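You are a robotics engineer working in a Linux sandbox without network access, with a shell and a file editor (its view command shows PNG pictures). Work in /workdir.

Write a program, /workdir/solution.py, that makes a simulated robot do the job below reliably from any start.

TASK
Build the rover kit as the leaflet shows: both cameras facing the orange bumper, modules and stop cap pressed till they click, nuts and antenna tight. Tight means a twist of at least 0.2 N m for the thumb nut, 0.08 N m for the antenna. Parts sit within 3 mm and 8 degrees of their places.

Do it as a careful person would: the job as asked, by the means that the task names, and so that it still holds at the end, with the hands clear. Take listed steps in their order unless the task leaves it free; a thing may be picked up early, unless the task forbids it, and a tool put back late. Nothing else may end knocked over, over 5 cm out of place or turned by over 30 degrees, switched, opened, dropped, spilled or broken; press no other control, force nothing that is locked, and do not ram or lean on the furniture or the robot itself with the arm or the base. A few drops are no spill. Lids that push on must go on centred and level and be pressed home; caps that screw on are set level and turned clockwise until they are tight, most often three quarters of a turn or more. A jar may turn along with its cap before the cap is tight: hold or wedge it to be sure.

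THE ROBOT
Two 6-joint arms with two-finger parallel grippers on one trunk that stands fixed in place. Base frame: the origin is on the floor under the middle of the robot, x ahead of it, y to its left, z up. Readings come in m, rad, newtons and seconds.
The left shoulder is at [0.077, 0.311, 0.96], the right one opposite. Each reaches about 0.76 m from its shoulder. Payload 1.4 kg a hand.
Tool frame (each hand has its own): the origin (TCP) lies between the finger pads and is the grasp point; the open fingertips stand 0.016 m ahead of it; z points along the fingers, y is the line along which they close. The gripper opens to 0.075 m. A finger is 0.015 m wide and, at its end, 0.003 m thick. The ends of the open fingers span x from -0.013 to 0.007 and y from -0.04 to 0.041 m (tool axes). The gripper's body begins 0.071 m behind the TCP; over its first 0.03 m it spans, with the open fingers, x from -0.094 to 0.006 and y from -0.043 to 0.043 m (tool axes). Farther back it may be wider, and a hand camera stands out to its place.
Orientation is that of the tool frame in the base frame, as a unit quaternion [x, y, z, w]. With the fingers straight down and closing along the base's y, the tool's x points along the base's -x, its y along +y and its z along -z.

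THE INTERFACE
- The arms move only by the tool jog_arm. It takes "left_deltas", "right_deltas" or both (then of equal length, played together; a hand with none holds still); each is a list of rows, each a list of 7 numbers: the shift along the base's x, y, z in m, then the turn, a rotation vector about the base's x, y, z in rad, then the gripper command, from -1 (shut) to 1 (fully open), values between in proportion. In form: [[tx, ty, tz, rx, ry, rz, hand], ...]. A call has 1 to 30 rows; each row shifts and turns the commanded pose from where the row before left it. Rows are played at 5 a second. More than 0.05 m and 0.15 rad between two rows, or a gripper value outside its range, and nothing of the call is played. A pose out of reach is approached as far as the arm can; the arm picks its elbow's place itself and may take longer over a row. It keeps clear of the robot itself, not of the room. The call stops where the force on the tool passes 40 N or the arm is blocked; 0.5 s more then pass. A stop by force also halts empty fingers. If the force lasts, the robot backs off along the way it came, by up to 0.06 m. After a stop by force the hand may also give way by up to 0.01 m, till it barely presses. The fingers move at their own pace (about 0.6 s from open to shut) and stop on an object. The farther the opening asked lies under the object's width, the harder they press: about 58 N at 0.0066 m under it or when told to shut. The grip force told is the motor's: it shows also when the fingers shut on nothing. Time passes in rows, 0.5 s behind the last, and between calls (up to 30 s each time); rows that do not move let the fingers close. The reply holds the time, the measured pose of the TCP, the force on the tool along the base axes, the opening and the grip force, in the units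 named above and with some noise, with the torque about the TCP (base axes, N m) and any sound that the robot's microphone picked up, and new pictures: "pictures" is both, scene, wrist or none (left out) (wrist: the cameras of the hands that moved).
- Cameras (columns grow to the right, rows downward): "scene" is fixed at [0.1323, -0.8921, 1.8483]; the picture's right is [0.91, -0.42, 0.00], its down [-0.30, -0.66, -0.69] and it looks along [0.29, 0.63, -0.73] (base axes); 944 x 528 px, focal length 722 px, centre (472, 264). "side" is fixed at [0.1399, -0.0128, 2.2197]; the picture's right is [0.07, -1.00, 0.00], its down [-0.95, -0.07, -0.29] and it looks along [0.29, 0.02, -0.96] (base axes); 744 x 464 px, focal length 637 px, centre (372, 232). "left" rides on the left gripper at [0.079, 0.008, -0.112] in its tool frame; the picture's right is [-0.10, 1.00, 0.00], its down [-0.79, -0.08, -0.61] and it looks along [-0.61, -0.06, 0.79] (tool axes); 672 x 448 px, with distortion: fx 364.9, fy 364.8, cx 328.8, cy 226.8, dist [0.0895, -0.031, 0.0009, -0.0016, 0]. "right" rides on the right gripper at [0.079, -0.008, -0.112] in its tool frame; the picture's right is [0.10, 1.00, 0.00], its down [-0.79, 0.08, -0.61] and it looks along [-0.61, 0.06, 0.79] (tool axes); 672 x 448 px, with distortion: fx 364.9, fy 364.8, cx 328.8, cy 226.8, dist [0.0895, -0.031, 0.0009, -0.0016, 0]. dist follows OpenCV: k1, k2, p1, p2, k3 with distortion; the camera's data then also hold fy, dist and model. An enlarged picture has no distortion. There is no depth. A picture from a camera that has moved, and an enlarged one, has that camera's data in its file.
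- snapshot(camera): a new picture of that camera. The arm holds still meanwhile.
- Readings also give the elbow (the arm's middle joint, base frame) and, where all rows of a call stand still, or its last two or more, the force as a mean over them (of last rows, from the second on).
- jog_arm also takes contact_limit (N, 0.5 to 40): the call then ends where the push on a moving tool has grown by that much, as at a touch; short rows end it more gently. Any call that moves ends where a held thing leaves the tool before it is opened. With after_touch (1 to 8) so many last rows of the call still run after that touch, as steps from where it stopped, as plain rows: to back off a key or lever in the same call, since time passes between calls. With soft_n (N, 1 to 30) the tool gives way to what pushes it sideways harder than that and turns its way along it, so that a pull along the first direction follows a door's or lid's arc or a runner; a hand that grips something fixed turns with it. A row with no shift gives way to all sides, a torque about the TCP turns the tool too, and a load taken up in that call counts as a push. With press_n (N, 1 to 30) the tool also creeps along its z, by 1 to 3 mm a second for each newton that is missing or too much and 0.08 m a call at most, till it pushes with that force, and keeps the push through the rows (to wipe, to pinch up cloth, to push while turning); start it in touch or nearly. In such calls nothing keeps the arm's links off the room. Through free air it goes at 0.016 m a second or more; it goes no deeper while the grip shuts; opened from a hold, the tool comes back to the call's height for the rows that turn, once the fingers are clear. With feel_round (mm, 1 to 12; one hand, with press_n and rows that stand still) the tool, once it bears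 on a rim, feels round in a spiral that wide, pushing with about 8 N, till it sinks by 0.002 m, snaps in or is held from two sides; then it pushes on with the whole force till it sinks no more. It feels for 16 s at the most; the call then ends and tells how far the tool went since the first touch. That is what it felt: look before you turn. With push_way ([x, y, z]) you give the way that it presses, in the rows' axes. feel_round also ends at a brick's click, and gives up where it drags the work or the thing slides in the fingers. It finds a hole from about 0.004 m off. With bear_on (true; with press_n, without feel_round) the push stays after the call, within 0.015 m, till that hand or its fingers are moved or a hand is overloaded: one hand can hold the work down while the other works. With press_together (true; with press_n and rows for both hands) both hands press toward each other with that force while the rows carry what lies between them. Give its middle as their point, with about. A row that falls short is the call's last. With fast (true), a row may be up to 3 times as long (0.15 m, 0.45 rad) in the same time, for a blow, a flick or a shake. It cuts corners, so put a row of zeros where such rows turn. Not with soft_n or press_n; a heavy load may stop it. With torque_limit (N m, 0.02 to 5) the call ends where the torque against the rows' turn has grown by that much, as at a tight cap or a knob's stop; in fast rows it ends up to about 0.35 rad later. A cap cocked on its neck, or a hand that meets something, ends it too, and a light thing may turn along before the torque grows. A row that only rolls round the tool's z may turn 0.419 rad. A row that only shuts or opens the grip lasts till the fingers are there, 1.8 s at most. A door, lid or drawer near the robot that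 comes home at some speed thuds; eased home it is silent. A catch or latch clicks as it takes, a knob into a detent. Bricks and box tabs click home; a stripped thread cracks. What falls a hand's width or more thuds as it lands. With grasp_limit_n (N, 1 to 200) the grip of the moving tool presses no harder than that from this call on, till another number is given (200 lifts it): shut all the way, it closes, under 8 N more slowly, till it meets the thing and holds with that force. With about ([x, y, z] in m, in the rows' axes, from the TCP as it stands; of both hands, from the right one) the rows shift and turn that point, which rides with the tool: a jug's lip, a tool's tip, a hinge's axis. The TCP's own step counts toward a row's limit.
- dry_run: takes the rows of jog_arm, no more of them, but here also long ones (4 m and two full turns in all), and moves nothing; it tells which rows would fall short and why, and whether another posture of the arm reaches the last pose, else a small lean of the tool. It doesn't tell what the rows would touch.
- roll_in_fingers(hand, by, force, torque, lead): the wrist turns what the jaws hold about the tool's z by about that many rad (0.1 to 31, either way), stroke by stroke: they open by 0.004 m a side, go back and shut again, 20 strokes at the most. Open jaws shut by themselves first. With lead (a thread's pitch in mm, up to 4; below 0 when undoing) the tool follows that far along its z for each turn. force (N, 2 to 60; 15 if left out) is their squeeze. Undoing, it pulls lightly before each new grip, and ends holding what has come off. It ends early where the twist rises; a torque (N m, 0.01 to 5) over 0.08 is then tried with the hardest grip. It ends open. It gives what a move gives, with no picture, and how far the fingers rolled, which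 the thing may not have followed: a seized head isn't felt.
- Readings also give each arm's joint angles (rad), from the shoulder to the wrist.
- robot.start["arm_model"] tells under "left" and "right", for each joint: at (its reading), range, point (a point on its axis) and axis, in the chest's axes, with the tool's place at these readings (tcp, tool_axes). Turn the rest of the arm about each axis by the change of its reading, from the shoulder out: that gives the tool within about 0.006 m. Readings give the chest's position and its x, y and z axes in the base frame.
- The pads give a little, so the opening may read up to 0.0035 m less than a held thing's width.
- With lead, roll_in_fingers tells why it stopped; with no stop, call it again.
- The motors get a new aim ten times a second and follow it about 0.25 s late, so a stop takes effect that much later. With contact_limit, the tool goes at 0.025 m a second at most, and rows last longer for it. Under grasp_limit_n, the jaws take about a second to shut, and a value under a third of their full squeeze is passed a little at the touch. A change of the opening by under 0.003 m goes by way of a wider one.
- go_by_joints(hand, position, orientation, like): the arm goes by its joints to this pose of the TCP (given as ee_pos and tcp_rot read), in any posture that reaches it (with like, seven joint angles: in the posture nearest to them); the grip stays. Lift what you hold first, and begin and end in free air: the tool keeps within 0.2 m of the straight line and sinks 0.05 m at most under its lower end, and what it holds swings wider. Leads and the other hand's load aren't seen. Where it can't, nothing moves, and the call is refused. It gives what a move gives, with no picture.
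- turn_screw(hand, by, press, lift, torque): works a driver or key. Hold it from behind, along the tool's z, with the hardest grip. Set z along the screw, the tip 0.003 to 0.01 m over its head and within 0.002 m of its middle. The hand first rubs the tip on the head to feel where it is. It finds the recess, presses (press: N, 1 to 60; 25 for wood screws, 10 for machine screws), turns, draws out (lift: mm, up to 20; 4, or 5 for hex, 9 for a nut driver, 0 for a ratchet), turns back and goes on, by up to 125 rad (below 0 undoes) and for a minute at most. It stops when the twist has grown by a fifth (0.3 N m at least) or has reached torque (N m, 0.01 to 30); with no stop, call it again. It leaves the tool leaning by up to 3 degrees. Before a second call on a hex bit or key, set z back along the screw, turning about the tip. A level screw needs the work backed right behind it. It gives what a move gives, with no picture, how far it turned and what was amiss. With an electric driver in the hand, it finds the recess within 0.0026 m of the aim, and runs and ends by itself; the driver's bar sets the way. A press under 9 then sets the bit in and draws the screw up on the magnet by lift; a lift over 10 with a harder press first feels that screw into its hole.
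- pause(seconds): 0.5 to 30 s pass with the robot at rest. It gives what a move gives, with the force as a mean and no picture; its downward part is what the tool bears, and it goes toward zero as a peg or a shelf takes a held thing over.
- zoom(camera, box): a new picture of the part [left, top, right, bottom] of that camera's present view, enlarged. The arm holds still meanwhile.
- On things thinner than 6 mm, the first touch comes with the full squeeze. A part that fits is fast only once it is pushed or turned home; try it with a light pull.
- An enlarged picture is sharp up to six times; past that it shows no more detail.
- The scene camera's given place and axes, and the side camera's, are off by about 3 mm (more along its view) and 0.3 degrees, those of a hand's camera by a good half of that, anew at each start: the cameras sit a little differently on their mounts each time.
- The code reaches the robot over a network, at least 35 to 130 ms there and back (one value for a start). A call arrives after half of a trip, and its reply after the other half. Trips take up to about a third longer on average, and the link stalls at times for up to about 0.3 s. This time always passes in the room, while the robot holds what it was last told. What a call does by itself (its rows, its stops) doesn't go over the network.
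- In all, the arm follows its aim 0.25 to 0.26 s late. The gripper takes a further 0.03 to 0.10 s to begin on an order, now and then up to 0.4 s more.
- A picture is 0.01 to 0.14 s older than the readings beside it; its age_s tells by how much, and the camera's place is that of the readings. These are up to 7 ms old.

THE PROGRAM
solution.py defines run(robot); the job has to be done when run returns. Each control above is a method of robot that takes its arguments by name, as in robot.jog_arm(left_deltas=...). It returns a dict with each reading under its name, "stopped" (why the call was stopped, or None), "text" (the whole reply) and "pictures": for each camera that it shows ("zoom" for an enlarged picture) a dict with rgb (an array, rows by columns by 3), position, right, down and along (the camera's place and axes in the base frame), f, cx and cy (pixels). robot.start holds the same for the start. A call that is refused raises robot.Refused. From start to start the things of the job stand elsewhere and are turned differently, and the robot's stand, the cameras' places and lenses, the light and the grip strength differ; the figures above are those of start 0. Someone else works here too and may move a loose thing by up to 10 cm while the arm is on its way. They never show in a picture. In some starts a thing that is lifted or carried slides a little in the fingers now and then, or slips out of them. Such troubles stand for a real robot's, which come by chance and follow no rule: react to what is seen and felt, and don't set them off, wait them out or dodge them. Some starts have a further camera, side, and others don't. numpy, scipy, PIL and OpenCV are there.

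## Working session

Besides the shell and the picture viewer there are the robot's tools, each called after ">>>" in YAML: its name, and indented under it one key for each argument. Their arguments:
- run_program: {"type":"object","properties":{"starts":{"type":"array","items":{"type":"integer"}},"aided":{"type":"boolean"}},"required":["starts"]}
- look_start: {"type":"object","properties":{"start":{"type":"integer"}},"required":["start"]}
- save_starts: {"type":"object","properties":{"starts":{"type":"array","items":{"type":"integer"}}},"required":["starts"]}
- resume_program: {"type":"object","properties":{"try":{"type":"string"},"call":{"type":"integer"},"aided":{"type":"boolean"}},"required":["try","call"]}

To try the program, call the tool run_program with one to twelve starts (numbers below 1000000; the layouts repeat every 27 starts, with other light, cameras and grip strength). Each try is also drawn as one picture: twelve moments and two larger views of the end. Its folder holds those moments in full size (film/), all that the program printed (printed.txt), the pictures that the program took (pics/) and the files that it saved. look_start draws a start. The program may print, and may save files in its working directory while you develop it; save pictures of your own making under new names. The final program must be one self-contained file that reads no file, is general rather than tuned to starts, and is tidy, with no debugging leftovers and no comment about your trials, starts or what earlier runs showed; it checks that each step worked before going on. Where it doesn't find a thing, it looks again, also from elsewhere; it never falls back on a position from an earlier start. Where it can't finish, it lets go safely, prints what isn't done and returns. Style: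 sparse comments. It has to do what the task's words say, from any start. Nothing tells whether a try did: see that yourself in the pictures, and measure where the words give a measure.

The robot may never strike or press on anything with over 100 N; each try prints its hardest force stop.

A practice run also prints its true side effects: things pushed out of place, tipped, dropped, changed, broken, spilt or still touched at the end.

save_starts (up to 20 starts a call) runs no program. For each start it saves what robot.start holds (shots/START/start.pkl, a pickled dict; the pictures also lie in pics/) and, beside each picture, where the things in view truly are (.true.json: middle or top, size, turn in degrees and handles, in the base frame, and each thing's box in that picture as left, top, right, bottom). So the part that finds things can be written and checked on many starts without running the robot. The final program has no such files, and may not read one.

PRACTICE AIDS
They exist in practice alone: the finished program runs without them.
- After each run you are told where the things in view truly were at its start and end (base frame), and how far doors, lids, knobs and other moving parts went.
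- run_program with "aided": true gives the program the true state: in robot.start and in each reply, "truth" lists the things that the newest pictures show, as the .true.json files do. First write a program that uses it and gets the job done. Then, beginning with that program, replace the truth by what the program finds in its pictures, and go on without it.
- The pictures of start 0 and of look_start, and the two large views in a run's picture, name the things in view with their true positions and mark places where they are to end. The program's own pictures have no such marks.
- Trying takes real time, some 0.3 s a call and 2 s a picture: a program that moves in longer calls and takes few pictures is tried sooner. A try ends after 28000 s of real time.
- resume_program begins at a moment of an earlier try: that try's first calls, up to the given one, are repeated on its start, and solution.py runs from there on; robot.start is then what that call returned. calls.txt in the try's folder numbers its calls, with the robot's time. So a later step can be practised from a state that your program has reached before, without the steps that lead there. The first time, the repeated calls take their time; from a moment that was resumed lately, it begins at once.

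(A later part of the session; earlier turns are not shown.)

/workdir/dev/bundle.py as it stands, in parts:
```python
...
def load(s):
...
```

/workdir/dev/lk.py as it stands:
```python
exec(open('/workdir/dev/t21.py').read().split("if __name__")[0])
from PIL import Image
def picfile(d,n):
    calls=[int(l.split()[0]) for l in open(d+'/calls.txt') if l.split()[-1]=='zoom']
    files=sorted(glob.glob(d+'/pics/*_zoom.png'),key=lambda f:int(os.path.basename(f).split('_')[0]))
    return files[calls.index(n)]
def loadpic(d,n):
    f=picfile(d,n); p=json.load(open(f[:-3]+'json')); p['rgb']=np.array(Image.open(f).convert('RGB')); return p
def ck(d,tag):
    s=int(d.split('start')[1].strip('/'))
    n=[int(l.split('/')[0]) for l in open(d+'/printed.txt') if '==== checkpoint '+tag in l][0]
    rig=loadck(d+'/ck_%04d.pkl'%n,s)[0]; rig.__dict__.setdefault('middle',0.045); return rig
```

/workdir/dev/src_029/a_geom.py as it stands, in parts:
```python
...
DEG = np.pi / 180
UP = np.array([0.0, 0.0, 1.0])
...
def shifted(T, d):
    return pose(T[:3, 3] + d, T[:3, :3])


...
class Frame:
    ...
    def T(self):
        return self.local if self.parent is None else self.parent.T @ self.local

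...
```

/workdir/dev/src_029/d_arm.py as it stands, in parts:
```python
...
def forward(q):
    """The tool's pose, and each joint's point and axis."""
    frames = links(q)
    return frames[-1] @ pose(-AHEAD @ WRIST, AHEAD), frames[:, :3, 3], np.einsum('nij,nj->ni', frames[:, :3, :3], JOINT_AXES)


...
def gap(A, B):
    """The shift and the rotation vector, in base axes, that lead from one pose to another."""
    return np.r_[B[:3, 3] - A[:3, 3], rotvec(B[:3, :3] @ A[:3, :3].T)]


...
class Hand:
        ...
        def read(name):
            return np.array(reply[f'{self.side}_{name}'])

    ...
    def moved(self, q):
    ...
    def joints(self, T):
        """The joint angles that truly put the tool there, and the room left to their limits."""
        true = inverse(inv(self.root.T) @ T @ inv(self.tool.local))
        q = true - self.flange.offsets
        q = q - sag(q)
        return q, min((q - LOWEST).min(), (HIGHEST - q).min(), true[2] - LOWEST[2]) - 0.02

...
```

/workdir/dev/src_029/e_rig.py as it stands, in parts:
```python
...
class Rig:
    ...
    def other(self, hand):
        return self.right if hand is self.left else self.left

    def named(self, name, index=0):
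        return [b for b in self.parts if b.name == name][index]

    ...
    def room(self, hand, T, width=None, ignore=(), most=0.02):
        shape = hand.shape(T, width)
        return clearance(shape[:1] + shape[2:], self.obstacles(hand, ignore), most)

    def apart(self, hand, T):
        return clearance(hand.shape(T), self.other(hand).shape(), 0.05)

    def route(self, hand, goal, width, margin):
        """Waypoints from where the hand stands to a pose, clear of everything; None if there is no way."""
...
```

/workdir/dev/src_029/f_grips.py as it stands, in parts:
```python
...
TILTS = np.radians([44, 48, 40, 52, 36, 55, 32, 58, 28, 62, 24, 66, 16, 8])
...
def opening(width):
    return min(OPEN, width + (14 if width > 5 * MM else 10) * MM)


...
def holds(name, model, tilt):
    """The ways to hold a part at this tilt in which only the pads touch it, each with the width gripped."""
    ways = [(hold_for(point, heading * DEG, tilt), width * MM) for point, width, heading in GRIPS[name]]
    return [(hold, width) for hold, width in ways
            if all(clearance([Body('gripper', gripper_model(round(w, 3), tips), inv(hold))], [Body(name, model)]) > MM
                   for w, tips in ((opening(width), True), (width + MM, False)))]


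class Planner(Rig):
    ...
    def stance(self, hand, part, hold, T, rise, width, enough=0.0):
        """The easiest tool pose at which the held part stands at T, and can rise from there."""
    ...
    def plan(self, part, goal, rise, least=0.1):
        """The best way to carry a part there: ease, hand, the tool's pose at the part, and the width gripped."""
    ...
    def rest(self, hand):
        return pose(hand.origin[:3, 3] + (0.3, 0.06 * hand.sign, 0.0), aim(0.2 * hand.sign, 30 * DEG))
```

```bash
cd /workdir; cat src/a_geom.py src/b_models.py
```

```text
"""Builds the rover kit: edge models are fitted to the pictures, and parts are set by sight and by feel."""
import re
from contextlib import suppress
from functools import cached_property, lru_cache

import cv2
import numpy as np
from scipy.sparse.csgraph import dijkstra
from scipy.spatial import ConvexHull
from scipy.spatial.distance import cdist
from scipy.spatial.transform import Rotation

MM = 0.001
DEG = np.pi / 180
UP = np.array([0.0, 0.0, 1.0])
BENCH = 0.74


# ---------------------------------------------------------------- poses

def turn(v):
    x, y, z = v
    a = np.sqrt(x * x + y * y + z * z)
    K = np.array([[0, -z, y], [z, 0, -x], [-y, x, 0]])
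    if a < 1e-9:
        return np.eye(3) + K
    return np.eye(3) + np.sin(a) / a * K + (1 - np.cos(a)) / a ** 2 * K @ K


def rotvec(R):
    return Rotation.from_matrix(R).as_rotvec()


def pose(p=(0, 0, 0), R=None):
    T = np.eye(4)
    T[:3, 3] = p
    if R is not None:
        T[:3, :3] = R
    return T


def flat(x, y, z, yaw=0.0):
    return pose((x, y, z), turn((0, 0, yaw)))


def inv(T):
    return pose(-T[:3, :3].T @ T[:3, 3], T[:3, :3].T)


def twist(d):
    return pose(d[:3], turn(d[3:]))


def untwist(T):
    return np.r_[T[:3, 3], rotvec(T[:3, :3])]


def apply(T, P):
    return np.asarray(P) @ T[:3, :3].T + T[:3, 3]


def shifted(T, d):
    return pose(T[:3, 3] + d, T[:3, :3])


def swung(T, centre, v):
    """T turned by the rotation vector v about a point."""
    return pose(centre, turn(v)) @ pose(-np.asarray(centre)) @ T


def between(A, B, s):
    return pose(A[:3, 3] + s * (B[:3, 3] - A[:3, 3]), turn(s * rotvec(B[:3, :3] @ A[:3, :3].T)) @ A[:3, :3])


def yaw_of(T):
    return np.arctan2(T[1, 0] - T[0, 1], T[0, 0] + T[1, 1])


def lean_of(T):
    return np.arccos(np.clip(T[2, 2], -1, 1))


def wrap(a, period=2 * np.pi):
    return (a + period / 2) % period - period / 2


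def unit(v):
    return v / np.maximum(np.linalg.norm(v, axis=-1, keepdims=True), 1e-12)


def spread(side, up, lean, yaw):
    """Standard deviations of a pose, from mm and degrees."""
    return np.array([side * MM, side * MM, up * MM, lean * DEG, lean * DEG, yaw * DEG])


def adjoint(T):
    A = np.zeros((6, 6))
    A[:3, :3] = A[3:, 3:] = T[:3, :3]
    A[:3, 3:] = np.cross(T[:3, 3], T[:3, :3].T).T
    return A


class Frame:
    def __init__(self, local=None, parent=None):
        self.local = np.eye(4) if local is None else local
        self.parent = parent
        self.gain = np.eye(6)

    @property
    def T(self):
        return self.local if self.parent is None else self.parent.T @ self.local

    def chain(self):
        return [self] + (self.parent.chain() if self.parent else [])

    def put(self, T):
        self.local = T if self.parent is None else inv(self.parent.T) @ T

    def nudge(self, d):
        self.local = self.local @ twist(d)


class Body(Frame):
    def __init__(self, name, model, local=None, parent=None):
        super().__init__(local, parent)
        self.name, self.model = name, model


class Belief:
    """One joint Gaussian over the errors of all frames: cameras, arms and parts."""

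    def __init__(self):
        self.frames, self.P = [], np.zeros((0, 0))

    def at(self, frame):
        if frame not in self.frames:
            self.frames.append(frame)
            self.P = np.pad(self.P, (0, 6))
        i = 6 * self.frames.index(frame)
        return slice(i, i + 6)

    def loosen(self, frame, sigma, keep=1.0, axes=None):
        s = self.at(frame)
        self.P[s] *= keep
        self.P[:, s] *= keep
        self.widen([frame], np.diag(sigma) if axes is None else adjoint(inv(frame.T) @ axes) * sigma)

    def widen(self, frames, A):
        """Adds independent errors; each column tells how one of them moves the frames."""
        s = np.r_[tuple(self.at(f) for f in frames)]
        self.P[np.ix_(s, s)] += A @ A.T

    def relative(self, frame, other):
        """Maps the errors of all frames to that of one frame as seen from another."""
        A, back = np.zeros((6, len(self.P))), inv(frame.T)
        for sign, end in ((1, frame), (-1, other)):
            for f in end.chain() if end else []:
                if f in self.frames:
                    A[:, self.at(f)] += sign * adjoint(back @ f.T) @ f.gain
        return A

    def doubt(self, frame, other):
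        A = self.relative(frame, other)
        return np.sqrt(np.maximum(np.diag(A @ self.P @ A.T), 0))

    def attach(self, frame, parent):
        s, A, T = self.at(frame), self.relative(frame, parent), frame.T
        self.P[s] = A @ self.P
        self.P[:, s] = self.P @ A.T
        frame.parent = parent
        frame.put(T)

    def nudge(self, step):
        for frame, d in zip(self.frames, step.reshape(-1, 6)):
            frame.nudge(d)

    def know(self, frame, local, sigma):
        """Takes in that the frame has this place on its parent, within sigma along its own axes."""
        s = self.at(frame)
        K = self.P[:, s] @ np.linalg.inv(self.P[s, s] + np.diag(sigma ** 2))
        self.nudge(K @ untwist(inv(frame.local) @ local))
        self.P = self.P - K @ self.P[s]
        self.P = (self.P + self.P.T) / 2

    def save(self):
        return self.P.copy(), [(f, dict(vars(f))) for f in self.frames]

    def restore(self, saved):
        self.P, self.frames = saved[0].copy(), [f for f, _ in saved[1]]
        for f, state in saved[1]:
            vars(f).update(state)


# ---------------------------------------------------------------- models (given in mm)

class Solid:
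    def __init__(self, corners, colour):
        self.corners = np.asarray(corners, float) * MM
        hull = ConvexHull(self.corners)
        self.planes = hull.equations[np.unique(hull.equations.round(6), axis=0, return_index=True)[1]]
        self.rims = [np.delete(face, k) for i, face in enumerate(hull.simplices) for k, j in enumerate(hull.neighbors[i])
                     if i < j and hull.equations[i, :3] @ hull.equations[j, :3] < 0.9999]
        self.middle = (self.corners.min(0) + self.corners.max(0)) / 2
        self.radius = np.linalg.norm(self.corners - self.middle, axis=1).max()
        self.tone = np.full(3, np.nan) if colour is None else tone_of(np.array(colour, np.float32))


def tone_of(rgb):
    return np.log(rgb.astype(np.float32) + 14)


class Model:
    """Convex solids that hide things, with the edges that a camera may see."""

    def __init__(self):
        self.solids, self.cones = [], []
        self.points, self.ways = np.zeros((0, 3)), np.zeros((0, 3))

    def hull(self, corners, colour):
        self.solids.append(Solid(corners, colour))
        self.corners = np.vstack([s.corners for s in self.solids])
        self.middle = (self.corners.min(0) + self.corners.max(0)) / 2
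        self.radius = np.linalg.norm(self.corners - self.middle, axis=1).max()
        return self

    @cached_property
    def skin(self):
        """Points along the edges of the solids."""
        lines = [s.corners[pair] for s in self.solids for pair in s.rims]
        points = np.vstack([np.linspace(a, b, int(np.linalg.norm(b - a) / (3.5 * MM)) + 2) for a, b in lines])
        return points[np.unique(np.round(points / (2.5 * MM)), axis=0, return_index=True)[1]]

    def distance(self, points, most):
        points = points[np.all((points > self.corners.min(0) - most) & (points < self.corners.max(0) + most), 1)]
        for s in self.solids if len(points) else []:
            near = points[((points - s.middle) ** 2).sum(1) < (s.radius + max(most, 0)) ** 2]
            if len(near):
                most = min(most, (near @ s.planes[:, :3].T + s.planes[:, 3]).max(1).min())
        return most

    def edge(self, points, ways):
        self.points = np.vstack([self.points, points * MM])
        self.ways = np.vstack([self.ways, unit(ways)])

    def line(self, a, b):
        a, b = np.array(a, float), np.array(b, float)
        n = max(1, int(np.linalg.norm(b - a) / 2 - 0.3))
        self.edge(a + (np.arange(n)[:, None] + 1) / (n + 1) * (b - a), np.tile(b - a, (n, 1)))

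    def loop(self, corners):
        for a, b in zip(corners, corners[1:] + corners[:1]):
            self.line(a, b)

    def arc(self, x, y, z, r, start=0, end=360):
        n = max(16, int(r * (end - start) * DEG / 2))
        a = (start + (np.arange(n) + 0.5) / n * (end - start)) * DEG
        c, s = np.cos(a), np.sin(a)
        self.edge(np.c_[x + r * c, y + r * s, z + 0 * a], np.c_[-s, c, 0 * a])

    def lens(self, x, y, z, r):
        a = np.linspace(0, 2 * np.pi, max(16, int(np.pi * r)), endpoint=False)
        self.edge(np.c_[x + r * np.cos(a), y + 0 * a, z + r * np.sin(a)], np.c_[-np.sin(a), 0 * a, np.cos(a)])

    def prism(self, outline, low, high, colour, edges='lhs'):
        for mark, z in (('l', low), ('h', high)):
            if mark in edges:
                self.loop([(x, y, z) for x, y in outline])
        if 's' in edges:
            for x, y in outline:
                self.line((x, y, low), (x, y, high))
        return self.hull([(x, y, z) for x, y in outline for z in (low, high)], colour)

    def box(self, x, y, long, wide, low, high, colour, edges='lhs'):
        return self.prism(oblong(x, y, long, wide), low, high, colour, edges)

    def tray(self, x, y, long, wide, wall, low, high, colour):
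        for s in (-1, 1):
            self.box(x + s * (long - wall) / 2, y, wall, wide, low, high, colour, '')
            self.box(x, y + s * (wide - wall) / 2, long, wall, low, high, colour, '')
        for less in (0, 2 * wall):
            for z in (low, high):
                self.loop([(a, b, z) for a, b in oblong(x, y, long - less, wide - less)])
        for a, b in oblong(x, y, long, wide):
            self.line((a, b, low), (a, b, high))
        return self

    def drum(self, x, y, r, low, high, colour, edges='lhs', top=None):
        top = r if top is None else top
        a = np.arange(0, 2 * np.pi, np.pi / (24 if r > 40 else 10))
        for mark, z, radius in (('l', low, r), ('h', high, top)):
            if mark in edges:
                self.arc(x, y, z, radius)
        if 's' in edges:
            self.cones.append(np.array([x, y, r, top, low, high]) * MM)
        return self.hull(np.vstack([np.c_[x + k * np.cos(a), y + k * np.sin(a), z + 0 * a]
                                    for k, z in ((r, low), (top, high))]), colour)

    def outline(self, eye):
        """Edge points and directions, with the silhouettes of round solids as seen from eye."""
        points, ways = [self.points], [self.ways]
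        for x, y, r, top, low, high in self.cones:
            n = max(1, int((high - low) / (2 * MM) - 0.3))
            s = (np.arange(n) + 1) / (n + 1)
            at_eye = r + (top - r) * (eye[2] - low) / (high - low)
            c = at_eye / max(np.hypot(eye[0] - x, eye[1] - y), 1e-9)
            if abs(c) < 1:
                for side in (-1, 1):
                    a = np.arctan2(eye[1] - y, eye[0] - x) + side * np.arccos(c)
                    A = np.array([x + r * np.cos(a), y + r * np.sin(a), low])
                    B = np.array([x + top * np.cos(a), y + top * np.sin(a), high])
                    points.append(A + s[:, None] * (B - A))
                    ways.append(np.tile(unit(B - A), (n, 1)))
        return np.vstack(points), np.vstack(ways)


def oblong(x, y, long, wide):
    return [(x + a * long / 2, y + b * wide / 2) for a, b in ((-1, -1), (1, -1), (1, 1), (-1, 1))]


def cast(bodies, eye, rays, inset=0.0):
    """Distance to the first solid along each ray, its tone and its number (-1: none)."""
    depth = np.full(len(rays), np.inf)
    tone = np.full((len(rays), 3), np.nan)
    which = np.full(len(rays), -1)
    for b, body in enumerate(bodies):
        T = body.T
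        o, local = (eye - T[:3, 3]) @ T[:3, :3], rays @ T[:3, :3]
        m = body.model.middle - o
        if not np.any(m @ m - (local @ m) ** 2 < body.model.radius ** 2):
            continue
        for s, solid in enumerate(body.model.solids):
            m = solid.middle - o
            k = np.flatnonzero(m @ m - (local @ m) ** 2 < solid.radius ** 2)
            if not len(k):
                continue
            rate = local[k] @ solid.planes[:, :3].T
            rate[np.abs(rate) < 1e-12] = 1e-12
            t = -(solid.planes[:, :3] @ o + solid.planes[:, 3] + inset) / rate
            enter, leave = np.where(rate < 0, t, -np.inf).max(1), np.where(rate > 0, t, np.inf).min(1)
            hit = (enter < leave) & (enter > 0) & (enter < depth[k])
            k = k[hit]
            depth[k], tone[k], which[k] = enter[hit], solid.tone, 100 * b + s
    return depth, tone, which


def clearance(movers, others, most=0.02):
    """The least distance between two sets of bodies, up to most."""
    others = [(b.model, b.T) for b in others]
    for body in movers:
        a, back = body.model, inv(body.T)
        for b, T in others:
            T = back @ T
            if np.linalg.norm(apply(T, b.middle) - a.middle) < a.radius + b.radius + most:
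                most = b.distance(apply(inv(T), a.skin), most)
                if b.radius < 0.25:
                    most = a.distance(apply(T, b.skin), most)
    return most


BLACK, SLATE, WOOD, GREEN = (44, 46, 42), (81, 86, 81), (166, 140, 87), (140, 155, 125)
BRASS, ORANGE, BLUE, RED = (135, 105, 28), (175, 95, 30), (38, 68, 125), (155, 47, 38)
YELLOW, LEAF, WHITE, FINGER = (185, 160, 33), (52, 110, 63), (185, 190, 172), (52, 53, 47)
SILVER = (150, 154, 139)

POSTS = ((-74, -22), (74, -22), (0, 78))
POST_TOP = 160
MASS = {'driver': 0.035, 'battery': 0.105, 'short spacer': 0.012, 'plywood deck': 0.135, 'stereo camera': 0.075, 'computer': 0.08,
        'long spacer': 0.02, 'top deck': 0.17, 'nut': 0.03, 'stop cap': 0.01, 'lidar': 0.08, 'antenna': 0.015, 'mast': 0.03}


def base_model():
    m = Model().drum(0, 0, 97.5, 16.4, 48.3, BLACK).tray(0, -35, 77, 45.4, 2.9, 48.3, 58.5, BLACK)
    m.box(0, 30, 31.3, 7.4, 48.3, 56.2, BLACK)
    rim = [(100.5 * np.cos(a), 100.5 * np.sin(a)) for a in np.linspace(-152, -28, 13) * DEG]
    m.prism(rim, 20.1, 40.5, ORANGE, '')
    for z in (20.1, 40.5):
        m.arc(0, 0, z, 100.5, -152, -28)
    for x, y in rim[::12]:
        m.line((x, y, 20.1), (x, y, 40.5))
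    for x, y in POSTS:
        m.drum(x, y, 3.93, 48.3, 144, None, 's').drum(x, y, 3.8, 144, 157.5, None, 's')
        m.drum(x, y, 3.8, 157.5, POST_TOP, None, 'h', 2.5)
    return m


def deck_model(colour):
    m = Model().prism([(99.9 * np.cos(a), 99.9 * np.sin(a)) for a in (np.arange(8) + 0.5) * np.pi / 4], 0.1, 4.7, colour, 'lh')
    for x, y in POSTS:
        m.arc(x, y, 4.7, 4.6)
    return m


def kit_models():
    ply = deck_model(WOOD).tray(0, 20, 84, 58, 2.9, 4.7, 16.7, BLACK).box(0, -63.8, 23.4, 7.6, 4.7, 11.6, BLACK)
    top = deck_model(SLATE).drum(0, -40, 13.8, 4.7, 15.7, BLACK).drum(0, 26, 6.9, 4.7, 12, BLACK)
    top.tray(-46, 40, 21.5, 21.5, 2.9, 4.7, 22.4, BLACK)
    top.drum(46, 40, 4.8, 4.7, 8.4, BRASS).drum(46, 40, 2.35, 8.4, 16, BRASS, 'hs')
    short, long = Model().drum(0, 0, 8.85, 0, 36, BLUE), Model().drum(0, 0, 8.85, 0, 50, None)
    short.arc(0, 0, 36, 4.3)
    long.arc(0, 0, 50, 4.3)
    nut = Model().drum(0, 0, 7.75, 0, 5.6, BRASS, 'ls').drum(0, 0, 12.6, 5.6, 16, BRASS)
    nut.arc(0, 0, 16, 3.9)
    stereo = Model().box(0, 0, 87.4, 23.4, 0.3, 25.7, SILVER).box(0, -12, 82, 0.6, 3.8, 22.2, BLACK, '')
    stereo.loop([(x, -12.3, z) for x, z in oblong(0, 13, 82, 18.4)])
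    for x, r in ((-29.2, 6), (0, 3.3), (29.2, 6)):
        stereo.lens(x, -12.7, 13, r)
    mast = Model().box(0, 0, 13.4, 13.4, 0, 83, None, 'ls').box(0, 0, 39.4, 21.5, 83, 100.5, WHITE)
    mast.lens(0, -11.5, 91.5, 6.5)
    antenna = Model().drum(0, 0, 8.2, 0, 10.6, BRASS).drum(0, 0, 8.2, 10.6, 34, BLACK, 's')
    antenna.drum(0, 0, 8.2, 34, 39.5, BLACK, 's', 4.9).drum(0, 0, 4.9, 39.5, 87.5, BLACK, 'hs', 3.7)
    lidar = Model().drum(0, 0, 26.7, 0, 20, BLACK).drum(0, 0, 23.8, 20, 29.7, BLACK, 's').drum(0, 0, 25.2, 29.7, 36.1, BLUE)
    return {
        'base': base_model(), 'plywood deck': ply, 'top deck': top, 'short spacer': short, 'long spacer': long,
        'nut': nut, 'stereo camera': stereo, 'mast': mast, 'antenna': antenna, 'lidar': lidar,
        'battery': Model().box(0, 0, 68, 36, 1, 25, YELLOW),
        'computer': Model().box(0, 0, 74.2, 48.2, 0.9, 25.1, LEAF),
        'driver': Model().box(0, 0, 49.4, 33.4, 0.3, 15.5, RED).box(0, 0, 26, 22, 15.5, 25, None, ''),
        'stop cap': Model().drum(0, 0, 10.6, 0, 11.8, YELLOW, 'ls').drum(0, 0, 14.6, 11.8, 20.5, RED, 'ls')
        .drum(0, 0, 14.6, 20.5, 22, RED, '', 10).drum(0, 0, 10, 22, 23, RED, '', 2),
        'rack': Model().box(0, 0, 374.3, 51.6, 0, 8, WOOD).tray(161.5, 0, 20.5, 20.5, 3, 8, 22.5, WOOD),
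        'bars': Model().box(-45, 0, 9, 118, 0, 16, None, '').box(45, 0, 9, 118, 0, 16, None, ''),
    }


@lru_cache(None)
def gripper_model(opening, tips=True):
    m = Model()
    for s in (-1, 1):
        def at(x, y, z):
            return x, s * (opening / MM / 2 + y), z
        waist = [at(x, y, -12) for x in (7, -31) for y in (1, 7)]
        root = [at(x, y, -42) for x in (7, -60) for y in (2.3, 19.5)]
        if tips:
            m.hull([at(x, y, 16.5) for x in (7, -6) for y in (0, 3)] + waist, FINGER)
        m.hull(waist + root, FINGER)
        m.hull(root + [at(x, y, z) for x in (7, -94) for y in (3, 27) for z in (-54, -72)], FINGER)
    m.box(-44, 0, 102, 87, -87, -64, FINGER, '').drum(-44, 0, 29, -215, -87, FINGER, '')
    camera = [(87 + 0.79 * a + 0.61 * b, y, -122.3 + 0.61 * a - 0.79 * b) for a, b in oblong(0, 0, 23, 23) for y in (-21, 21)]
    return m.box(30, 0, 100, 26, -130, -120, FINGER, '').hull(camera, FINGER)
```

```bash
cd /workdir; cat > dev/t60.py <<'EOF'
exec(open('/workdir/dev/t47.py').read().split("if __name__")[0])
rig=ck('/workdir/runs/029_start113','4')
seat,entry=rig.seat('short spacer',2)
part=rig.named('short spacer')
seat, entry = Frame(shifted(seat.local, 0.012 * UP), seat.parent), entry - 0.012
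ease,hand,G,width=rig.plan(part,seat.T,entry+0.008)
print(ease,hand.side,G[:3,3],part.T[:3,3])
goal=shifted(G,0.03*UP)
print('joints',np.degrees(hand.joints(goal)[0]),hand.joints(goal)[1],'now',np.degrees(hand.q),hand.T[:3,3])
print('apart',rig.apart(hand,goal),'room',rig.room(hand,goal,opening(width)))
o=rig.other(hand); print('other',o.T[:3,3])
o.moved(o.joints(rig.rest(o))[0]); print('other',o.T[:3,3])
print('apart',rig.apart(hand,goal),'room',rig.room(hand,goal,opening(width)))
for m in (0.018,0.01,0.005): print(m, rig.route(hand,goal,opening(width),m) is not None)
for h in rig.hands:
  for tilt in TILTS:
    hold,w=holds(part.name,part.model,tilt)[0]
    print(h.side,round(tilt/DEG),'%.2f %.2f'%(rig.stance(h,part,hold,seat.T,entry+0.008,w+0.003)[0],rig.stance(h,part,hold,part.T,0.055,opening(w))[0]))
EOF
OMP_NUM_THREADS=1 python3 dev/t60.py 2>&1 | tail -40
```

```text
0.7487465462161118 right [0.45 0.22 0.78] [0.46 0.22 0.75]
joints [ 64.48  64.75 -37.49   8.27 -39.89  34.01] 0.45464174712257766 now [ 12.12  39.53  -5.95  15.45  43.06 -49.07] [ 0.59 -0.11  0.87]
apart -0.0048416981032609096 room 0.011713204507131654
other [0.57 0.06 0.84]
other [0.36 0.36 0.96]
apart 0.010631123962652297 room 0.011713204507131654
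0.018 True
0.01 True
0.005 True
left 44 0.00 1.00
left 48 0.00 1.00
left 40 0.00 1.00
left 52 0.39 1.00
left 36 0.00 1.00
left 55 0.81 1.00
left 32 0.00 1.00
left 58 0.81 1.00
left 28 0.00 1.00
left 62 0.80 1.00
left 24 0.00 1.00
left 66 0.11 1.00
left 16 0.00 1.00
left 8 0.00 1.00
right 44 0.00 1.00
right 48 0.00 1.00
right 40 0.00 0.87
right 52 0.78 1.00
right 36 0.00 0.00
right 55 0.85 1.00
right 32 0.00 0.00
right 58 0.85 1.00
right 28 0.00 0.00
right 62 0.88 0.98
right 24 0.00 0.00
right 66 0.93 0.99
right 16 0.00 0.00
right 8 0.00 0.00
```

```bash
cd /workdir; awk '/checkpoint 14/{f=1} f' runs/029_start73/printed.txt | cut -c1-230 | head -110
```

```text
466/607 ==== checkpoint 14 top deck
466/607 PLAN top deck 1.00 right tilt 44 head -8 0.1s
469/612   track v[469] x1 all 0.77 top d 0.77/281 | moved -0.0 -0.1 -0.0 0.0 0.0 -0.1
470/614     r move n 3 err -0.3 0.2 0.6 -0.1 0.5 0.1 w 41.9 e -13
471/615     r move n 3 err 0.4 -1.0 0.1 -0.0 0.1 -0.1 w 41.9 e -12
472/616     r grip w 27.3 49.7
473/618     r move n 4 err 4.3 1.2 5.5 0.3 -1.1 -0.0 w 27.9 e -13
474/619    >> jog_arm [] stopped in row 3 (right hand): the held thing left the tool; the commanded pose is now the measured one
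the top deck slipped out
474/619 > RECOVER
476/627 > REVIEW
481/628   confirm top deck scene True at 693 -197 756 yaw -98 | v481:0.62/560 v481:0.32/554 v481:0.62/560 v481:0.39/544 v481:0.32/551 v481:0.38/547 v481:0.37/550 v481:0.40/545 v481:0.38/554 v481:0.39/550
482/628   spotfit v[482] x4 all 0.65 top d 0.62/570 0.75 | moved -0.0 0.0 0.0 -0.1 -0.2 -0.0
482/628     paint spot v482 0.97
482/628   spot top deck None True
482/628 PLAN top deck 1.00 right tilt 44 head -8 0.0s
485/638   track v[485] x1 all 0.72 top d 0.72/301 | moved 0.4 -0.1 -0.2 0.0 0.1 -0.1
486/639     r move n 2 err -3.3 -1.4 -4.3 -0.9 1.3 0.0 w 42.4 e -13
487/640     r move n 1 err -3.4 -0.9 -5.7 -0.6 1.2 -0.1 w 42.4 e -13
488/641     r move n 1 err -1.0 -0.5 -2.4 -0.5 0.8 0.0 w 42.4 e -14
489/642     r move n 3 err -0.7 0.7 -2.5 -0.0 1.1 -0.3 w 42.4 e -14
490/643     r move n 1 err 0.7 0.7 -1.8 -0.0 0.6 0.2 w 42.4 e -13
491/644     r grip w 27.0 49.9
492/645     r move n 4 err 4.1 1.2 3.2 0.3 -0.1 0.2 w 28.2 e -16
493/646    >> jog_arm [] stopped in row 3 (right hand): the held thing left the tool; the commanded pose is now the measured one
the top deck slipped out
493/646 > RECOVER
494/651 > REVIEW
499/652   confirm top deck scene True at 688 -195 756 yaw -100 | v499:0.62/550 v499:0.27/523 v499:0.62/550 v499:0.39/549 v499:0.40/551 v499:0.38/549 v499:0.38/550 v499:0.40/547 v499:0.39/552 v499:0.40/548
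500/652   spotfit v[500] x4 all 0.66 top d 0.62/564 0.76 | moved -0.0 -0.0 0.0 -0.1 -0.1 -0.0
500/652     paint spot v500 0.97
500/652   spot top deck None True
500/652 PLAN top deck 1.00 right tilt 44 head -10 0.0s
503/661   track v[503] x1 all 0.70 top d 0.70/305 | moved 0.2 0.1 -0.2 0.0 0.1 -0.0
504/662     r move n 1 err -4.6 1.0 -10.0 -1.2 2.7 0.3 w 42.4 e -14
505/663     r move n 1 err -4.2 -0.1 -11.8 -0.3 2.4 -0.2 w 42.4 e -13
506/664     r move n 1 err -5.1 -0.7 -12.7 -0.5 2.6 -0.2 w 42.4 e -13
507/664     r move n 1 err -1.6 0.2 -3.4 -0.1 1.4 -0.2 w 42.4 e -13
508/665     r move n 1 err -1.2 -0.3 -2.8 -0.1 1.3 -0.2 w 42.4 e -13
509/666     r move n 1 err -1.3 -0.5 -3.1 -0.1 1.3 -0.3 w 42.3 e -13
510/667     r grip w 27.1 50.2
511/669     r move n 4 err -7.0 -1.4 -17.4 -0.6 3.0 0.1 w 27.1 e -15
516/680   track v[515, 516] x10 all 0.23 base 0.13/75 plywo 0.16/156 top d 0.24/583 long  0.36/45 long  0.40/60 long  0.07/90 compu 0.23/52 stere 0.13/215 | moved -3.5 3.3 0.1 0.8 0.5 0.7
518/680   track v[517, 518] x10 all 0.27 base 0.14/87 plywo 0.15/252 top d 0.35/757 long  0.37/68 long  0.33/80 long  0.08/92 compu 0.20/70 stere 0.14/221 | moved -0.1 0.0 -0.0 0.0 0.0 0.0
the top deck is not to be made out in the fingers
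518/680 > REVIEW
522/680   track v[522] x4 all 0.40 base 0.50/204 plywo 0.17/106 top d 0.15/315 short 0.12/16 long  0.31/24 long  0.13/20 stere 0.08/25 | moved 25.2 5.1 -0.0 -0.0 0.0 -3.0 | off -0.0 -0.0 -141.0 0.0 0.0 0.0
525/680   confirm base scene False at 632 46 740 yaw -33 | v523:0.14/629 v523:0.14/667 v523:0.13/621 v524:0.29/394 v524:0.27/341 v524:0.30/362 v524:0.26/355 v524:0.28/368 v524:0.45/387 v524:0.27/383 v524:0.52/439 v524:0.28/341 v52
525/680     route right 0.018 None 1.3s
525/680     route right 0.01 None 1.3s
525/680     route right 0.005 None 1.2s
526/702     route right 0.018 None 1.3s
526/702     route right 0.01 None 1.2s
526/702     route right 0.005 None 1.2s
no clear way for the arm
526/702 > REVIEW
531/707   track v[531] x4 all 0.41 base 0.52/200 plywo 0.21/106 top d 0.15/313 short 0.08/15 long  0.23/25 long  0.11/21 stere 0.04/28 | moved 0.2 -0.0 -0.0 -0.0 0.0 -1.3 | off -0.0 -0.1 -141.0 0.0 0.0 0.0
534/707   confirm base scene False at 633 46 740 yaw -35 | v532:0.14/627 v532:0.14/667 v532:0.13/624 v533:0.14/886 v533:0.11/886 v533:0.12/841 v534:0.28/394 v534:0.25/348 v534:0.26/362 v534:0.45/388 v534:0.27/375 v534:0.45/393 v53
535/716     route right 0.018 None 1.2s
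535/716     route right 0.01 None 1.3s
535/716     route right 0.005 None 1.2s
536/722     route right 0.018 None 1.3s
536/722     route right 0.01 None 1.3s
536/722     route right 0.005 None 1.2s
no clear way for the arm
536/722 > REVIEW
541/727   track v[541] x4 all 0.40 base 0.53/198 plywo 0.22/107 top d 0.14/315 short 0.08/14 long  0.24/26 long  0.05/22 stere 0.08/27 | moved 0.0 0.0 -0.0 -0.0 0.0 -0.9 | off -0.0 -0.1 -141.0 0.0 0.0 0.0
544/727   confirm base scene False at 633 46 740 yaw -35 | v542:0.14/624 v542:0.16/670 v542:0.12/631 v543:0.11/883 v543:0.10/929 v543:0.12/869 v544:0.37/385 v544:0.23/351 v544:0.26/361 v544:0.46/362 v544:0.24/372 v544:0.47/402 v54
545/736     route right 0.018 None 1.3s
545/736     route right 0.01 None 1.3s
545/736     route right 0.005 None 1.3s
546/743     route right 0.018 None 1.4s
546/743     route right 0.01 None 1.3s
546/743     route right 0.005 None 1.3s
no clear way for the arm
546/743 > REVIEW
551/748   track v[551] x4 all 0.40 base 0.52/202 plywo 0.22/109 top d 0.14/313 short 0.04/14 long  0.29/26 long  0.07/23 stere 0.07/28 | moved 0.2 0.1 -0.0 -0.0 0.0 0.5 | off -0.0 -0.1 -141.0 0.0 0.0 0.0
554/748   confirm base scene False at 633 46 740 yaw -35 | v552:0.13/629 v552:0.14/664 v552:0.11/637 v553:0.24/403 v553:0.22/365 v553:0.23/376 v553:0.36/355 v553:0.24/380 v553:0.49/407 v553:0.25/389 v553:0.54/459 v553:0.26/369 v55
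555/757     route right 0.018 None 1.2s
555/757     route right 0.01 None 1.3s
555/757     route right 0.005 None 1.2s
556/763     route right 0.018 None 1.3s
556/763     route right 0.01 None 1.2s
556/763     route right 0.005 None 1.2s
no clear way for the arm
Stopped: the top deck could not be fitted. Not done: top deck, nut, nut, nut, stop cap, lidar, antenna, mast.
557/768 > SET_DOWN
562/779   track v[561, 562] x10 all 0.44 base 0.51/165 plywo 0.32/58 top d 0.41/503 long  0.31/13 stere 0.10/109 | moved -7.7 5.3 -8.7 3.3 16.2 4.3 | off -2.6 18.5 22.7 5.1 16.0 6.0
563/784     r move n 6 err -3.5 5.4 -1.0 1.2 1.6 0.4 w 26.3 e 4
564/785     r move n 3 err -2.9 3.6 -0.1 0.5 0.9 0.4 push [ 0.  0. -1.] F [-1.6, 0.3, 2.0] M [-0.11, -0.01, 0.0] w 26.3 e 4
565/786     r move n 2 err -0.1 0.5 -0.5 0.2 -0.0 0.1 push [ 0.   0.  -0.4] F [1.3, 0.5, 2.9] M [-0.21, 0.02, -0.03] w 26.3 e 4
566/787     r grip w 35.3 0.1
567/789     r move n 4 err -14.7 -2.7 -20.6 -0.8 4.6 0.3 w 35.3 e 4
568/790     r move n 2 err -7.4 -0.7 -12.2 -0.2 2.6 0.2 w 35.3 e 4
569/790     r move n 1 err -6.5 -0.8 -11.5 -0.0 2.9 0.2 w 35.3 e 3
570/794 ==== checkpoint end
574/795 wall {'jog_arm': 1093, 'pause': 170, 'zoom': 416} cpu 147
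                                                                                                                                                                                                                                      
```

```bash
cd /workdir; cat dev/tail.py | head -120; python3 - <<'EOF'
import pickle
L=pickle.load(open('/workdir/runs/029_start73/log.pkl','rb'))
print(len(L)); print(L[473])
EOF
```

```text
# ======== development helpers
import sys, traceback, pickle, time, base64, zlib
np.set_printoptions(precision=1,suppress=True,linewidth=200)
DBG=dict(calls=0,n=0,log=[],t=0,quiet=False)
def draw(view,edges,gamma=0.7):
    im=(255*(view.rgb/255.)**gamma).astype(np.uint8)
    for e in edges:
        if e.view is not view or not len(e): continue
        for uv,w in zip(e.place(),e.support()):
            cv2.circle(im,tuple(int(x) for x in uv*16),12,(0,255,255) if w>0.4 else (255,0,255),-1,cv2.LINE_AA,4)
    return im
def mm(d): return ' '.join('%.1f'%x for x in np.r_[d[:3]/MM,d[3:]/DEG])
def say(*a): print('%d/%.0f'%(DBG['calls'],DBG['t']),*a)
_fit=fit
def fit(belief,views,bodies,scene,*a,**k):
    edges=_fit(belief,views,bodies,scene,*a,**k); DBG['edges']=edges; DBG.setdefault('fits',[]).append(([draw(v,edges) for v in views],views,edges,[support(edges,b) for b in bodies],list(bodies),support(edges)[0]))
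    return edges
def save_fit(part=None,share=None):
    fits=DBG.pop('fits',[])
    if not fits: return ''
    ims,views,edges,sup,bodies,whole=fits[-1] if part is None else min(fits,key=lambda f:abs(min(f[3][f[4].index(part)][0],f[5]+0.25)-share/FAINT.get(part.name,1)))
    for im,v in zip(ims,views):
        if v.frame.parent is not None: im=im[::-1,::-1]
        cv2.imwrite('v%04d.jpg'%v.number,im[...,::-1],[cv2.IMWRITE_JPEG_QUALITY,85])
    return 'v%s x%d all %.2f '%([v.number for v in views],len(fits),whole)+' '.join('%s %.2f/%d'%(b.name[:5],*s) for b,s in zip(bodies,sup) if s[1]>12 and (b is part or b.name=='base' or s[0]<0.5))
class Spy:
    def __init__(s,robot): s.robot=robot; s.start=robot.start; s.Refused=robot.Refused
    def __getattr__(s,name):
        def call(**k):
            t0=time.time(); r=getattr(s.robot,name)(**k); W=DBG.setdefault('wall',{}); W[name]=W.get(name,0)+time.time()-t0; DBG['calls']+=1; DBG['t']=r.get('time',DBG['t'])
            if name!='zoom': DBG['reply']=r
            extra=[l for l in r.get('text','').split('\n') if l.startswith('heard') or (name!='zoom' and l and l.split(':')[0] not in r and not l.startswith('stops so far'))]
            if extra or r.get('stopped'): say('   >>',name,extra,r.get('stopped') or '')
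            return r
        return call
def wrap_method(cls,name,before=None,after=None):
    f=getattr(cls,name)
    def g(self,*a,**k):
        x=before(self,*a,**k) if before else None
        r=f(self,*a,**k)
        if after: after(self,r,x,*a,**k)
        return r
    setattr(cls,name,g)
def _number(self,r,x,*a): r.number=DBG['calls']
wrap_method(Rig,'picture',after=_number)
def _track(self,r,x,hands,part,*a,**k):
    s=DBG.get('seat'); say('  track',save_fit(part,r),'| moved',mm(gap(x,part.T)),*(('deck %.1f'%(rotvec(self.loose_deck(part).local[:3,:3])[0]/DEG),) if self.loose_deck(part) else ()),*(('| off',mm(gap(s.T,part.T))) if s is not None and np.linalg.norm(gap(s.T,part.T)[:2])<0.03 else ()))
wrap_method(Finder,'track',lambda self,hands,part,*a,**k:(DBG.pop('fits',0),part.T)[1],_track)
wrap_method(Finder,'spot',after=lambda self,r,x,part,places,hand=None:say('  spot',part.name,hand and hand.side,r))
def _confirm(self,r,x,part,camera,*a):
    fits=DBG.pop('fits',[]); t=[]
    for ims,views,edges,sup,bodies,whole in fits:
        v=views[0]; sh=support(edges) if False else (sum(a*b for a,b in sup)/max(1,sum(b for a,b in sup)),sum(b for a,b in sup)); t.append((sh[0],v.number,sh[1],ims[0]))
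    for n in {x[1] for x in t}: cv2.imwrite('v%04d.jpg'%n,max((x for x in t if x[1]==n),key=lambda x:x[0])[3][...,::-1],[cv2.IMWRITE_JPEG_QUALITY,85])
    say('  confirm',part.name,camera,r,'at %.0f %.0f %.0f yaw %.0f |'%(*(part.T[:3,3]*1000),yaw_of(part.T)/DEG),' '.join('v%d:%.2f/%d'%(x[1],x[0],x[2]) for x in t))
wrap_method(Finder,'confirm',lambda *a:DBG.pop('fits',0),_confirm)
def _cal(self,r,x,hand):
    for ims,views,edges,sup,bodies,whole in DBG.pop('fits',[]):
        cv2.imwrite('v%04d.jpg'%views[0].number,ims[0][::-1,::-1,::-1]); say('  calibrate',hand.side,'v%d'%views[0].number,' '.join('%s %.2f/%d'%(b.name[:5],*s) for b,s in zip(bodies,sup) if s[1]>25))
    say('  offsets',hand.flange.offsets/DEG)
wrap_method(Finder,'calibrate',lambda *a:DBG.pop('fits',0),_cal)
def _survey(self,r,x):
    for b in self.parts: say('PART',b.name,'%.1f %.1f %.1f %.1f'%(*(b.T[:3,3]*1000),yaw_of(b.T)/DEG))
wrap_method(Finder,'survey',after=_survey)
wrap_method(Planner,'arc',after=lambda self,r,x,hand,part,T:say('ARC',hand.side,len(r),*(('%.0f..%.0f tilt %.0f'%(heading_of(r[0])/DEG,heading_of(r[-1])/DEG,tilt_of(r[0])),) if r else ())))
for _n in ('rake','stow','relay','drag','tap','level','screw','find','set_down','recover','review'): wrap_method(Worker,_n,(lambda n:lambda self,*a,**k:say('>',n.upper()))(_n))
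wrap_method(Builder,'shift_base',after=lambda self,r,x,goal,low:say('base off',mm(gap(goal,self.named('base').T)),'at',mm(np.r_[goal[:3,3],0,0,0])[:-18]))
def _follow(self,r,x,hand,path,push=None,**k):
    F=None if push is None else np.broadcast_to(push,(len(path),6))[-1]
    DBG['log'].append(dict(side=hand.side,q0=x[0],order0=x[1],q=hand.q,order=hand.order,lead=hand.lead,push=F,held=hand.held and hand.held.name,n=len(path),ok=r,offset=x[2],aimed=hand.aimed))
    if not DBG['quiet']: say('   ',hand.side[0],'move n',len(path),'err',mm(gap(path[-1],hand.T)),*(() if push is None else ('push',F[:3],'F',DBG['reply'][hand.side+'_contact_force'],'M',DBG['reply'][hand.side+'_moment'])),'w %.1f e %.0f'%(hand.width*1000,hand.q[2]/DEG))
    DBG.setdefault('elbow',[]).append((hand.q[2]/DEG,hand.side[0],sys._getframe(2).f_code.co_name+'/'+sys._getframe(3).f_code.co_name))
wrap_method(Rig,'follow',lambda self,hand,*a,**k:(hand.q,hand.order,hand.offset),_follow)
wrap_method(Rig,'grip',after=lambda self,r,x,hand,*a,**k:say('   ',hand.side[0],'grip w %.1f'%(hand.width*1000),DBG['reply'][hand.side+'_finger_force']))
def tilt_of(T): return np.arccos(-T[2,2])/DEG
wrap_method(Planner,'plan',lambda *a,**k:time.process_time(),lambda self,r,x,part,*a,**k:sys._getframe(2).f_code.co_name=='fetch' and say('PLAN',part.name,'%.2f'%r[0],*((r[1].side,'tilt %.0f head %.0f'%(tilt_of(r[2]),heading_of(r[2])/DEG)) if r[1] else ()),'%.1fs'%(time.process_time()-x)))
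def _carry(self,hand,part,seat,*a): DBG['seat']=seat
wrap_method(Worker,'carry',_carry)
wrap_method(Rig,'route',lambda *a:time.process_time(),lambda self,r,x,hand,goal,width,margin:(r is None or time.process_time()-x>4) and say('    route',hand.side,margin,r and len(r),'%.1fs'%(time.process_time()-x)))
def known_world(rig,W,side=1.0):
    M=kit_models()
    for n,T in W:
        b=Body(n,M[n],np.array(T)); rig.parts.append(b); rig.belief.loosen(b,spread(side,0.05,0.02,0 if n in ROUND else 0.7))
        if 'deck' in n:
            b=Body('bars',M['bars'],shifted(np.array(T),-0.016*UP)); rig.parts.append(b)
def part(rig,n,i=0): return [b for b in rig.parts if b.name==n][i]
def state(rig,h,tag=''):
    r=DBG['reply']; s=h.side
    say(tag,'tool',mm(np.r_[h.T[:3,3],0,0,0])[:-12],'F',r[s+'_contact_force'],'M',r[s+'_moment'],'w',r[s+'_grip_width'],r[s+'_finger_force'],'lead',mm(gap(forward(h.q)[0],h.order)),r['stopped'])
# checkpoints
import io, types
def _reg():
    return {k:v for k,v in globals().items() if isinstance(v,type) and v.__module__==__name__}
class _P(pickle.Pickler):
    def persistent_id(s,o):
        if isinstance(o,type) and o.__name__ in _reg() and _reg()[o.__name__] is o: return ('class',o.__name__)
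        if isinstance(o,Model): return ('model',s.names.get(id(o)))
        if isinstance(o,Spy): return ('robot',0)
class _U(pickle.Unpickler):
    def persistent_load(s,p): return {'class':lambda n:_reg()[n],'model':lambda n:s.M.get(n) or gripper_model(0.075),'robot':lambda n:s.robot}[p[0]](p[1])
def checkpoint(rig,tag):
    f=io.BytesIO(); p=_P(f,4); p.names={id(m):n for n,m in rig.models.items()}
    p.dump((rig.__dict__,DBG['calls'],tag))
    open('ck_%04d.pkl'%DBG['calls'],'wb').write(zlib.compress(f.getvalue())); say('==== checkpoint',tag)
    pickle.dump(DBG['log'],open('log.pkl','wb'))
def restore(cls,robot,text):
    u=_U(io.BytesIO(zlib.decompress(base64.b85decode(text)))); u.M=kit_models(); u.robot=robot
    d,DBG['calls'],tag=u.load(); rig=cls.__new__(cls); rig.__dict__.update(d)
    for h in rig.hands: h.tool.model=gripper_model(round(h.width,3))
    return rig,tag
T0=time.time(); GUARD=20000
def script(robot,stages,cls=None):
    cls=cls or Worker; robot=Spy(robot); names=[n for n,_ in stages]
    if 'CK' in globals(): rig,tag=restore(cls,robot,CK); stages=stages[names.index(tag):]
    else: rig=cls(robot)
    try:
        for n,f in stages:
            if DBG['calls']: checkpoint(rig,n)
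            DBG['seat']=None; DBG['elbow']=[]
172Traceback (most recent call last):
  File "<stdin>", line 3, in <module>
IndexError: list index out of range
```

```bash
cd /workdir; cat > dev/t61.py <<'EOF'
exec(open('/workdir/dev/t47.py').read().split("if __name__")[0])
import sys
for d in sys.argv[1:]:
    L=pickle.load(open(d+'/log.pkl','rb'))
    for side in ('left','right'):
        print(d,side,' | '.join('%s%s'%('' if e['ok'] else 'STOP ',' '.join('%.0f'%x for x in np.r_[gap(forward(e['q'])[0],e['order'])[[0,2]]*1000,gap(forward(e['q'])[0],e['order'])[4]/DEG])) for e in L[-24:] if e['side']==side and (e['push'] is None or not e['ok'])))
EOF
python3 dev/t61.py runs/029_start73; sed -n '468,512p' runs/029_start73/calls.txt | cut -c1-150 | grep -v zoom; grep -c . runs/029_start73/calls.txt; ls runs/029_start73 | grep -v '^v0\|^ck_'
```

```text
runs/029_start73 left -0 4 -0
runs/029_start73 right 0 -6 -0 | -1 -6 0 | 8 14 -2 | 5 8 -2 | 9 20 -3 | 8 18 -3 | 6 10 -2 | 7 17 -2 | 14 29 -5 | 13 26 -5 | 13 27 -4 | 14 29 -4 | 10 19 -3 | 10 18 -3 | 10 19 -3 | 26 50 -8 | 9 19 -3 | 14 33 -5 | 15 31 -5 | 15 27 -5
468 612.4 s pause
470 613.9 s jog_arm
471 615.1 s jog_arm
472 616.1 s jog_arm
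473 617.5 s jog_arm
474 618.7 s jog_arm
475 623.0 s jog_arm
476 627.4 s jog_arm
477 628.5 s pause
483 637.0 s jog_arm
484 638.0 s pause
486 639.2 s jog_arm
487 640.0 s jog_arm
488 640.8 s jog_arm
489 641.9 s jog_arm
490 642.7 s jog_arm
491 643.7 s jog_arm
492 645.1 s jog_arm
493 646.3 s jog_arm
494 650.9 s jog_arm
495 652.0 s pause
501 660.0 s jog_arm
502 661.1 s pause
504 662.2 s jog_arm
505 663.0 s jog_arm
506 663.7 s jog_arm
507 664.5 s jog_arm
508 665.4 s jog_arm
509 666.2 s jog_arm
510 667.2 s jog_arm
511 668.6 s jog_arm
512 672.7 s jog_arm
574
calls.txt
end_left.jpg
end_right.jpg
end_scene.jpg
film
film.png
log.pkl
pics
printed.txt
solution.py
```

```bash
cd /workdir; for d in runs/029_* runs/028_* runs/027_*; do awk -v d=$d '/left the tool/{print d, $0; s=($0~/right hand/)?"r":"l"; k=4; next} k>0 && $2==s && $3=="move"{print "     ",$0; k--}' $d/printed.txt | cut -c1-130; done | head -150
```

```text
runs/029_start104 519/711    >> jog_arm [] stopped in row 7 (left hand): the held thing left the tool; the commanded pose is now t
      557/762     l move n 2 err 0.2 0.8 1.2 0.0 0.1 -0.4 w 40.0 e -15
      558/764     l move n 3 err -0.6 0.0 -1.3 -0.0 -0.0 -0.1 w 40.0 e -12
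      560/766     l move n 4 err 0.1 -0.7 -0.7 0.1 0.2 -0.1 w 26.0 e -17
runs/029_start104 561/767    >> jog_arm [] stopped in row 3 (left hand): the held thing left the tool; the commanded pose is now t
      574/786     l move n 2 err -1.7 1.2 -1.5 0.7 0.5 0.1 w 40.1 e -17
      575/787     l move n 1 err -1.7 0.3 -0.8 0.3 0.5 -0.0 w 40.1 e -17
      576/788     l move n 1 err -0.2 0.3 -1.2 0.1 0.1 0.0 w 40.1 e -16
      577/789     l move n 3 err 0.6 0.4 -2.0 0.1 0.1 0.1 w 40.1 e -14
runs/029_start65 293/406    >> jog_arm [] stopped in row 8 (right hand): the held thing left the tool; the commanded pose is now t
      315/443     r move n 2 err -0.2 -1.2 -0.9 -0.3 0.1 0.2 w 38.0 e -17
      316/444     r move n 3 err -0.5 -0.7 0.5 -0.0 0.1 0.0 w 38.0 e -16
      318/446     r move n 4 err 0.2 0.8 1.9 0.2 -0.0 0.1 w 23.5 e -18
      325/469     r move n 2 err 1.4 0.5 1.9 -0.2 -0.0 0.1 w 23.5 e -58
runs/029_start73 110/138    >> jog_arm [] stopped in row 4 (left hand): the held thing left the tool; the commanded pose is now th
      123/160     l move n 3 err -0.9 0.4 -0.8 0.0 0.3 -0.1 w 75.1 e 33
      124/161     l move n 3 err 0.0 0.2 0.4 0.1 0.0 -0.1 w 75.1 e 33
      126/164     l move n 4 err 0.8 -1.3 -0.3 0.0 -0.2 0.1 w 69.3 e 33
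      133/175     l move n 3 err 0.7 -0.5 0.1 -0.2 -0.3 -0.1 w 69.3 e -0
runs/029_start73 474/619    >> jog_arm [] stopped in row 3 (right hand): the held thing left the tool; the commanded pose is now t
      486/639     r move n 2 err -3.3 -1.4 -4.3 -0.9 1.3 0.0 w 42.4 e -13
      487/640     r move n 1 err -3.4 -0.9 -5.7 -0.6 1.2 -0.1 w 42.4 e -13
      488/641     r move n 1 err -1.0 -0.5 -2.4 -0.5 0.8 0.0 w 42.4 e -14
      489/642     r move n 3 err -0.7 0.7 -2.5 -0.0 1.1 -0.3 w 42.4 e -14
runs/029_start73 493/646    >> jog_arm [] stopped in row 3 (right hand): the held thing left the tool; the commanded pose is now t
      504/662     r move n 1 err -4.6 1.0 -10.0 -1.2 2.7 0.3 w 42.4 e -14
      505/663     r move n 1 err -4.2 -0.1 -11.8 -0.3 2.4 -0.2 w 42.4 e -13
      506/664     r move n 1 err -5.1 -0.7 -12.7 -0.5 2.6 -0.2 w 42.4 e -13
      507/664     r move n 1 err -1.6 0.2 -3.4 -0.1 1.4 -0.2 w 42.4 e -13
runs/029_start80 777/1418    >> jog_arm [] stopped in row 1 (right hand): the held thing left the tool; the commanded pose is now 
      788/1432     r move n 2 err -2.1 1.3 -1.4 -0.1 0.4 0.2 w 40.2 e 53
      789/1432     r move n 1 err 0.7 0.9 0.3 -0.1 -0.1 0.1 w 40.2 e 53
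      790/1434     r move n 3 err -1.1 -0.5 1.5 0.1 0.2 -0.1 w 40.2 e 53
      792/1436     r move n 4 err -0.4 -0.1 0.4 0.1 0.2 -0.1 w 23.8 e 52
runs/029_start85 266/354    >> jog_arm [] stopped in row 8 (right hand): the held thing left the tool; the commanded pose is now tawk: fatal: cannot open file `runs/027_*/printed.txt' for reading: No such file or directory
```

```bash
cd /workdir; cat src/[a-y]_*.py > /tmp/cur.py; diff <(head -n $(wc -l < /tmp/cur.py) runs/029_start73/solution.py) /tmp/cur.py | head -30; diff -r src dev/src_029 | head; grep -n -A22 "def play" runs/029_start73/solution.py | head -40; ls src
```

```text
1056:    def play(self, orders, **options):
1057-        """Sends orders ({hand: list}); gives False if the robot stopped on the way."""
1058-        rows = {hand: hand.rows(o) for hand, o in orders.items()}
1059-        n = max(map(len, rows.values()))
1060-        for r in rows.values():
1061-            r += [[0.0] * 6 + r[-1][6:]] * (n - len(r))
1062-        for i in range(0, n, 30):
1063-            self.stop = self.call('jog_arm', **{f'{h.side}_deltas': r[i:i + 30] for h, r in rows.items()}, **options)['stopped']
1064-            if self.stop:
1065-                for hand in rows:
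1066-                    hand.stopped()
1067-                if any(hand.held for hand in rows):
1068-                    self.call('pause', seconds=0.6)
1069-                break
1070-        for hand in self.hands:
1071-            if hand.held and hand.grip == 0 and hand.width < min(0.4 * hand.span, 0.004):
1072-                part, hand.held = hand.held, None
1073-                self.belief.attach(part, None)
1074-                raise Lost(part, 'slipped out')
1075-        return not self.stop
1076-
1077-    def follow(self, hand, path, push=None, **options):
1078-        done = self.play({hand: hand.orders(path, push)}, **options)
a_geom.py
b_models.py
c_vision.py
d_arm.py
e_rig.py
f_grips.py
g_find.py
h_work.py
i_job.py
```

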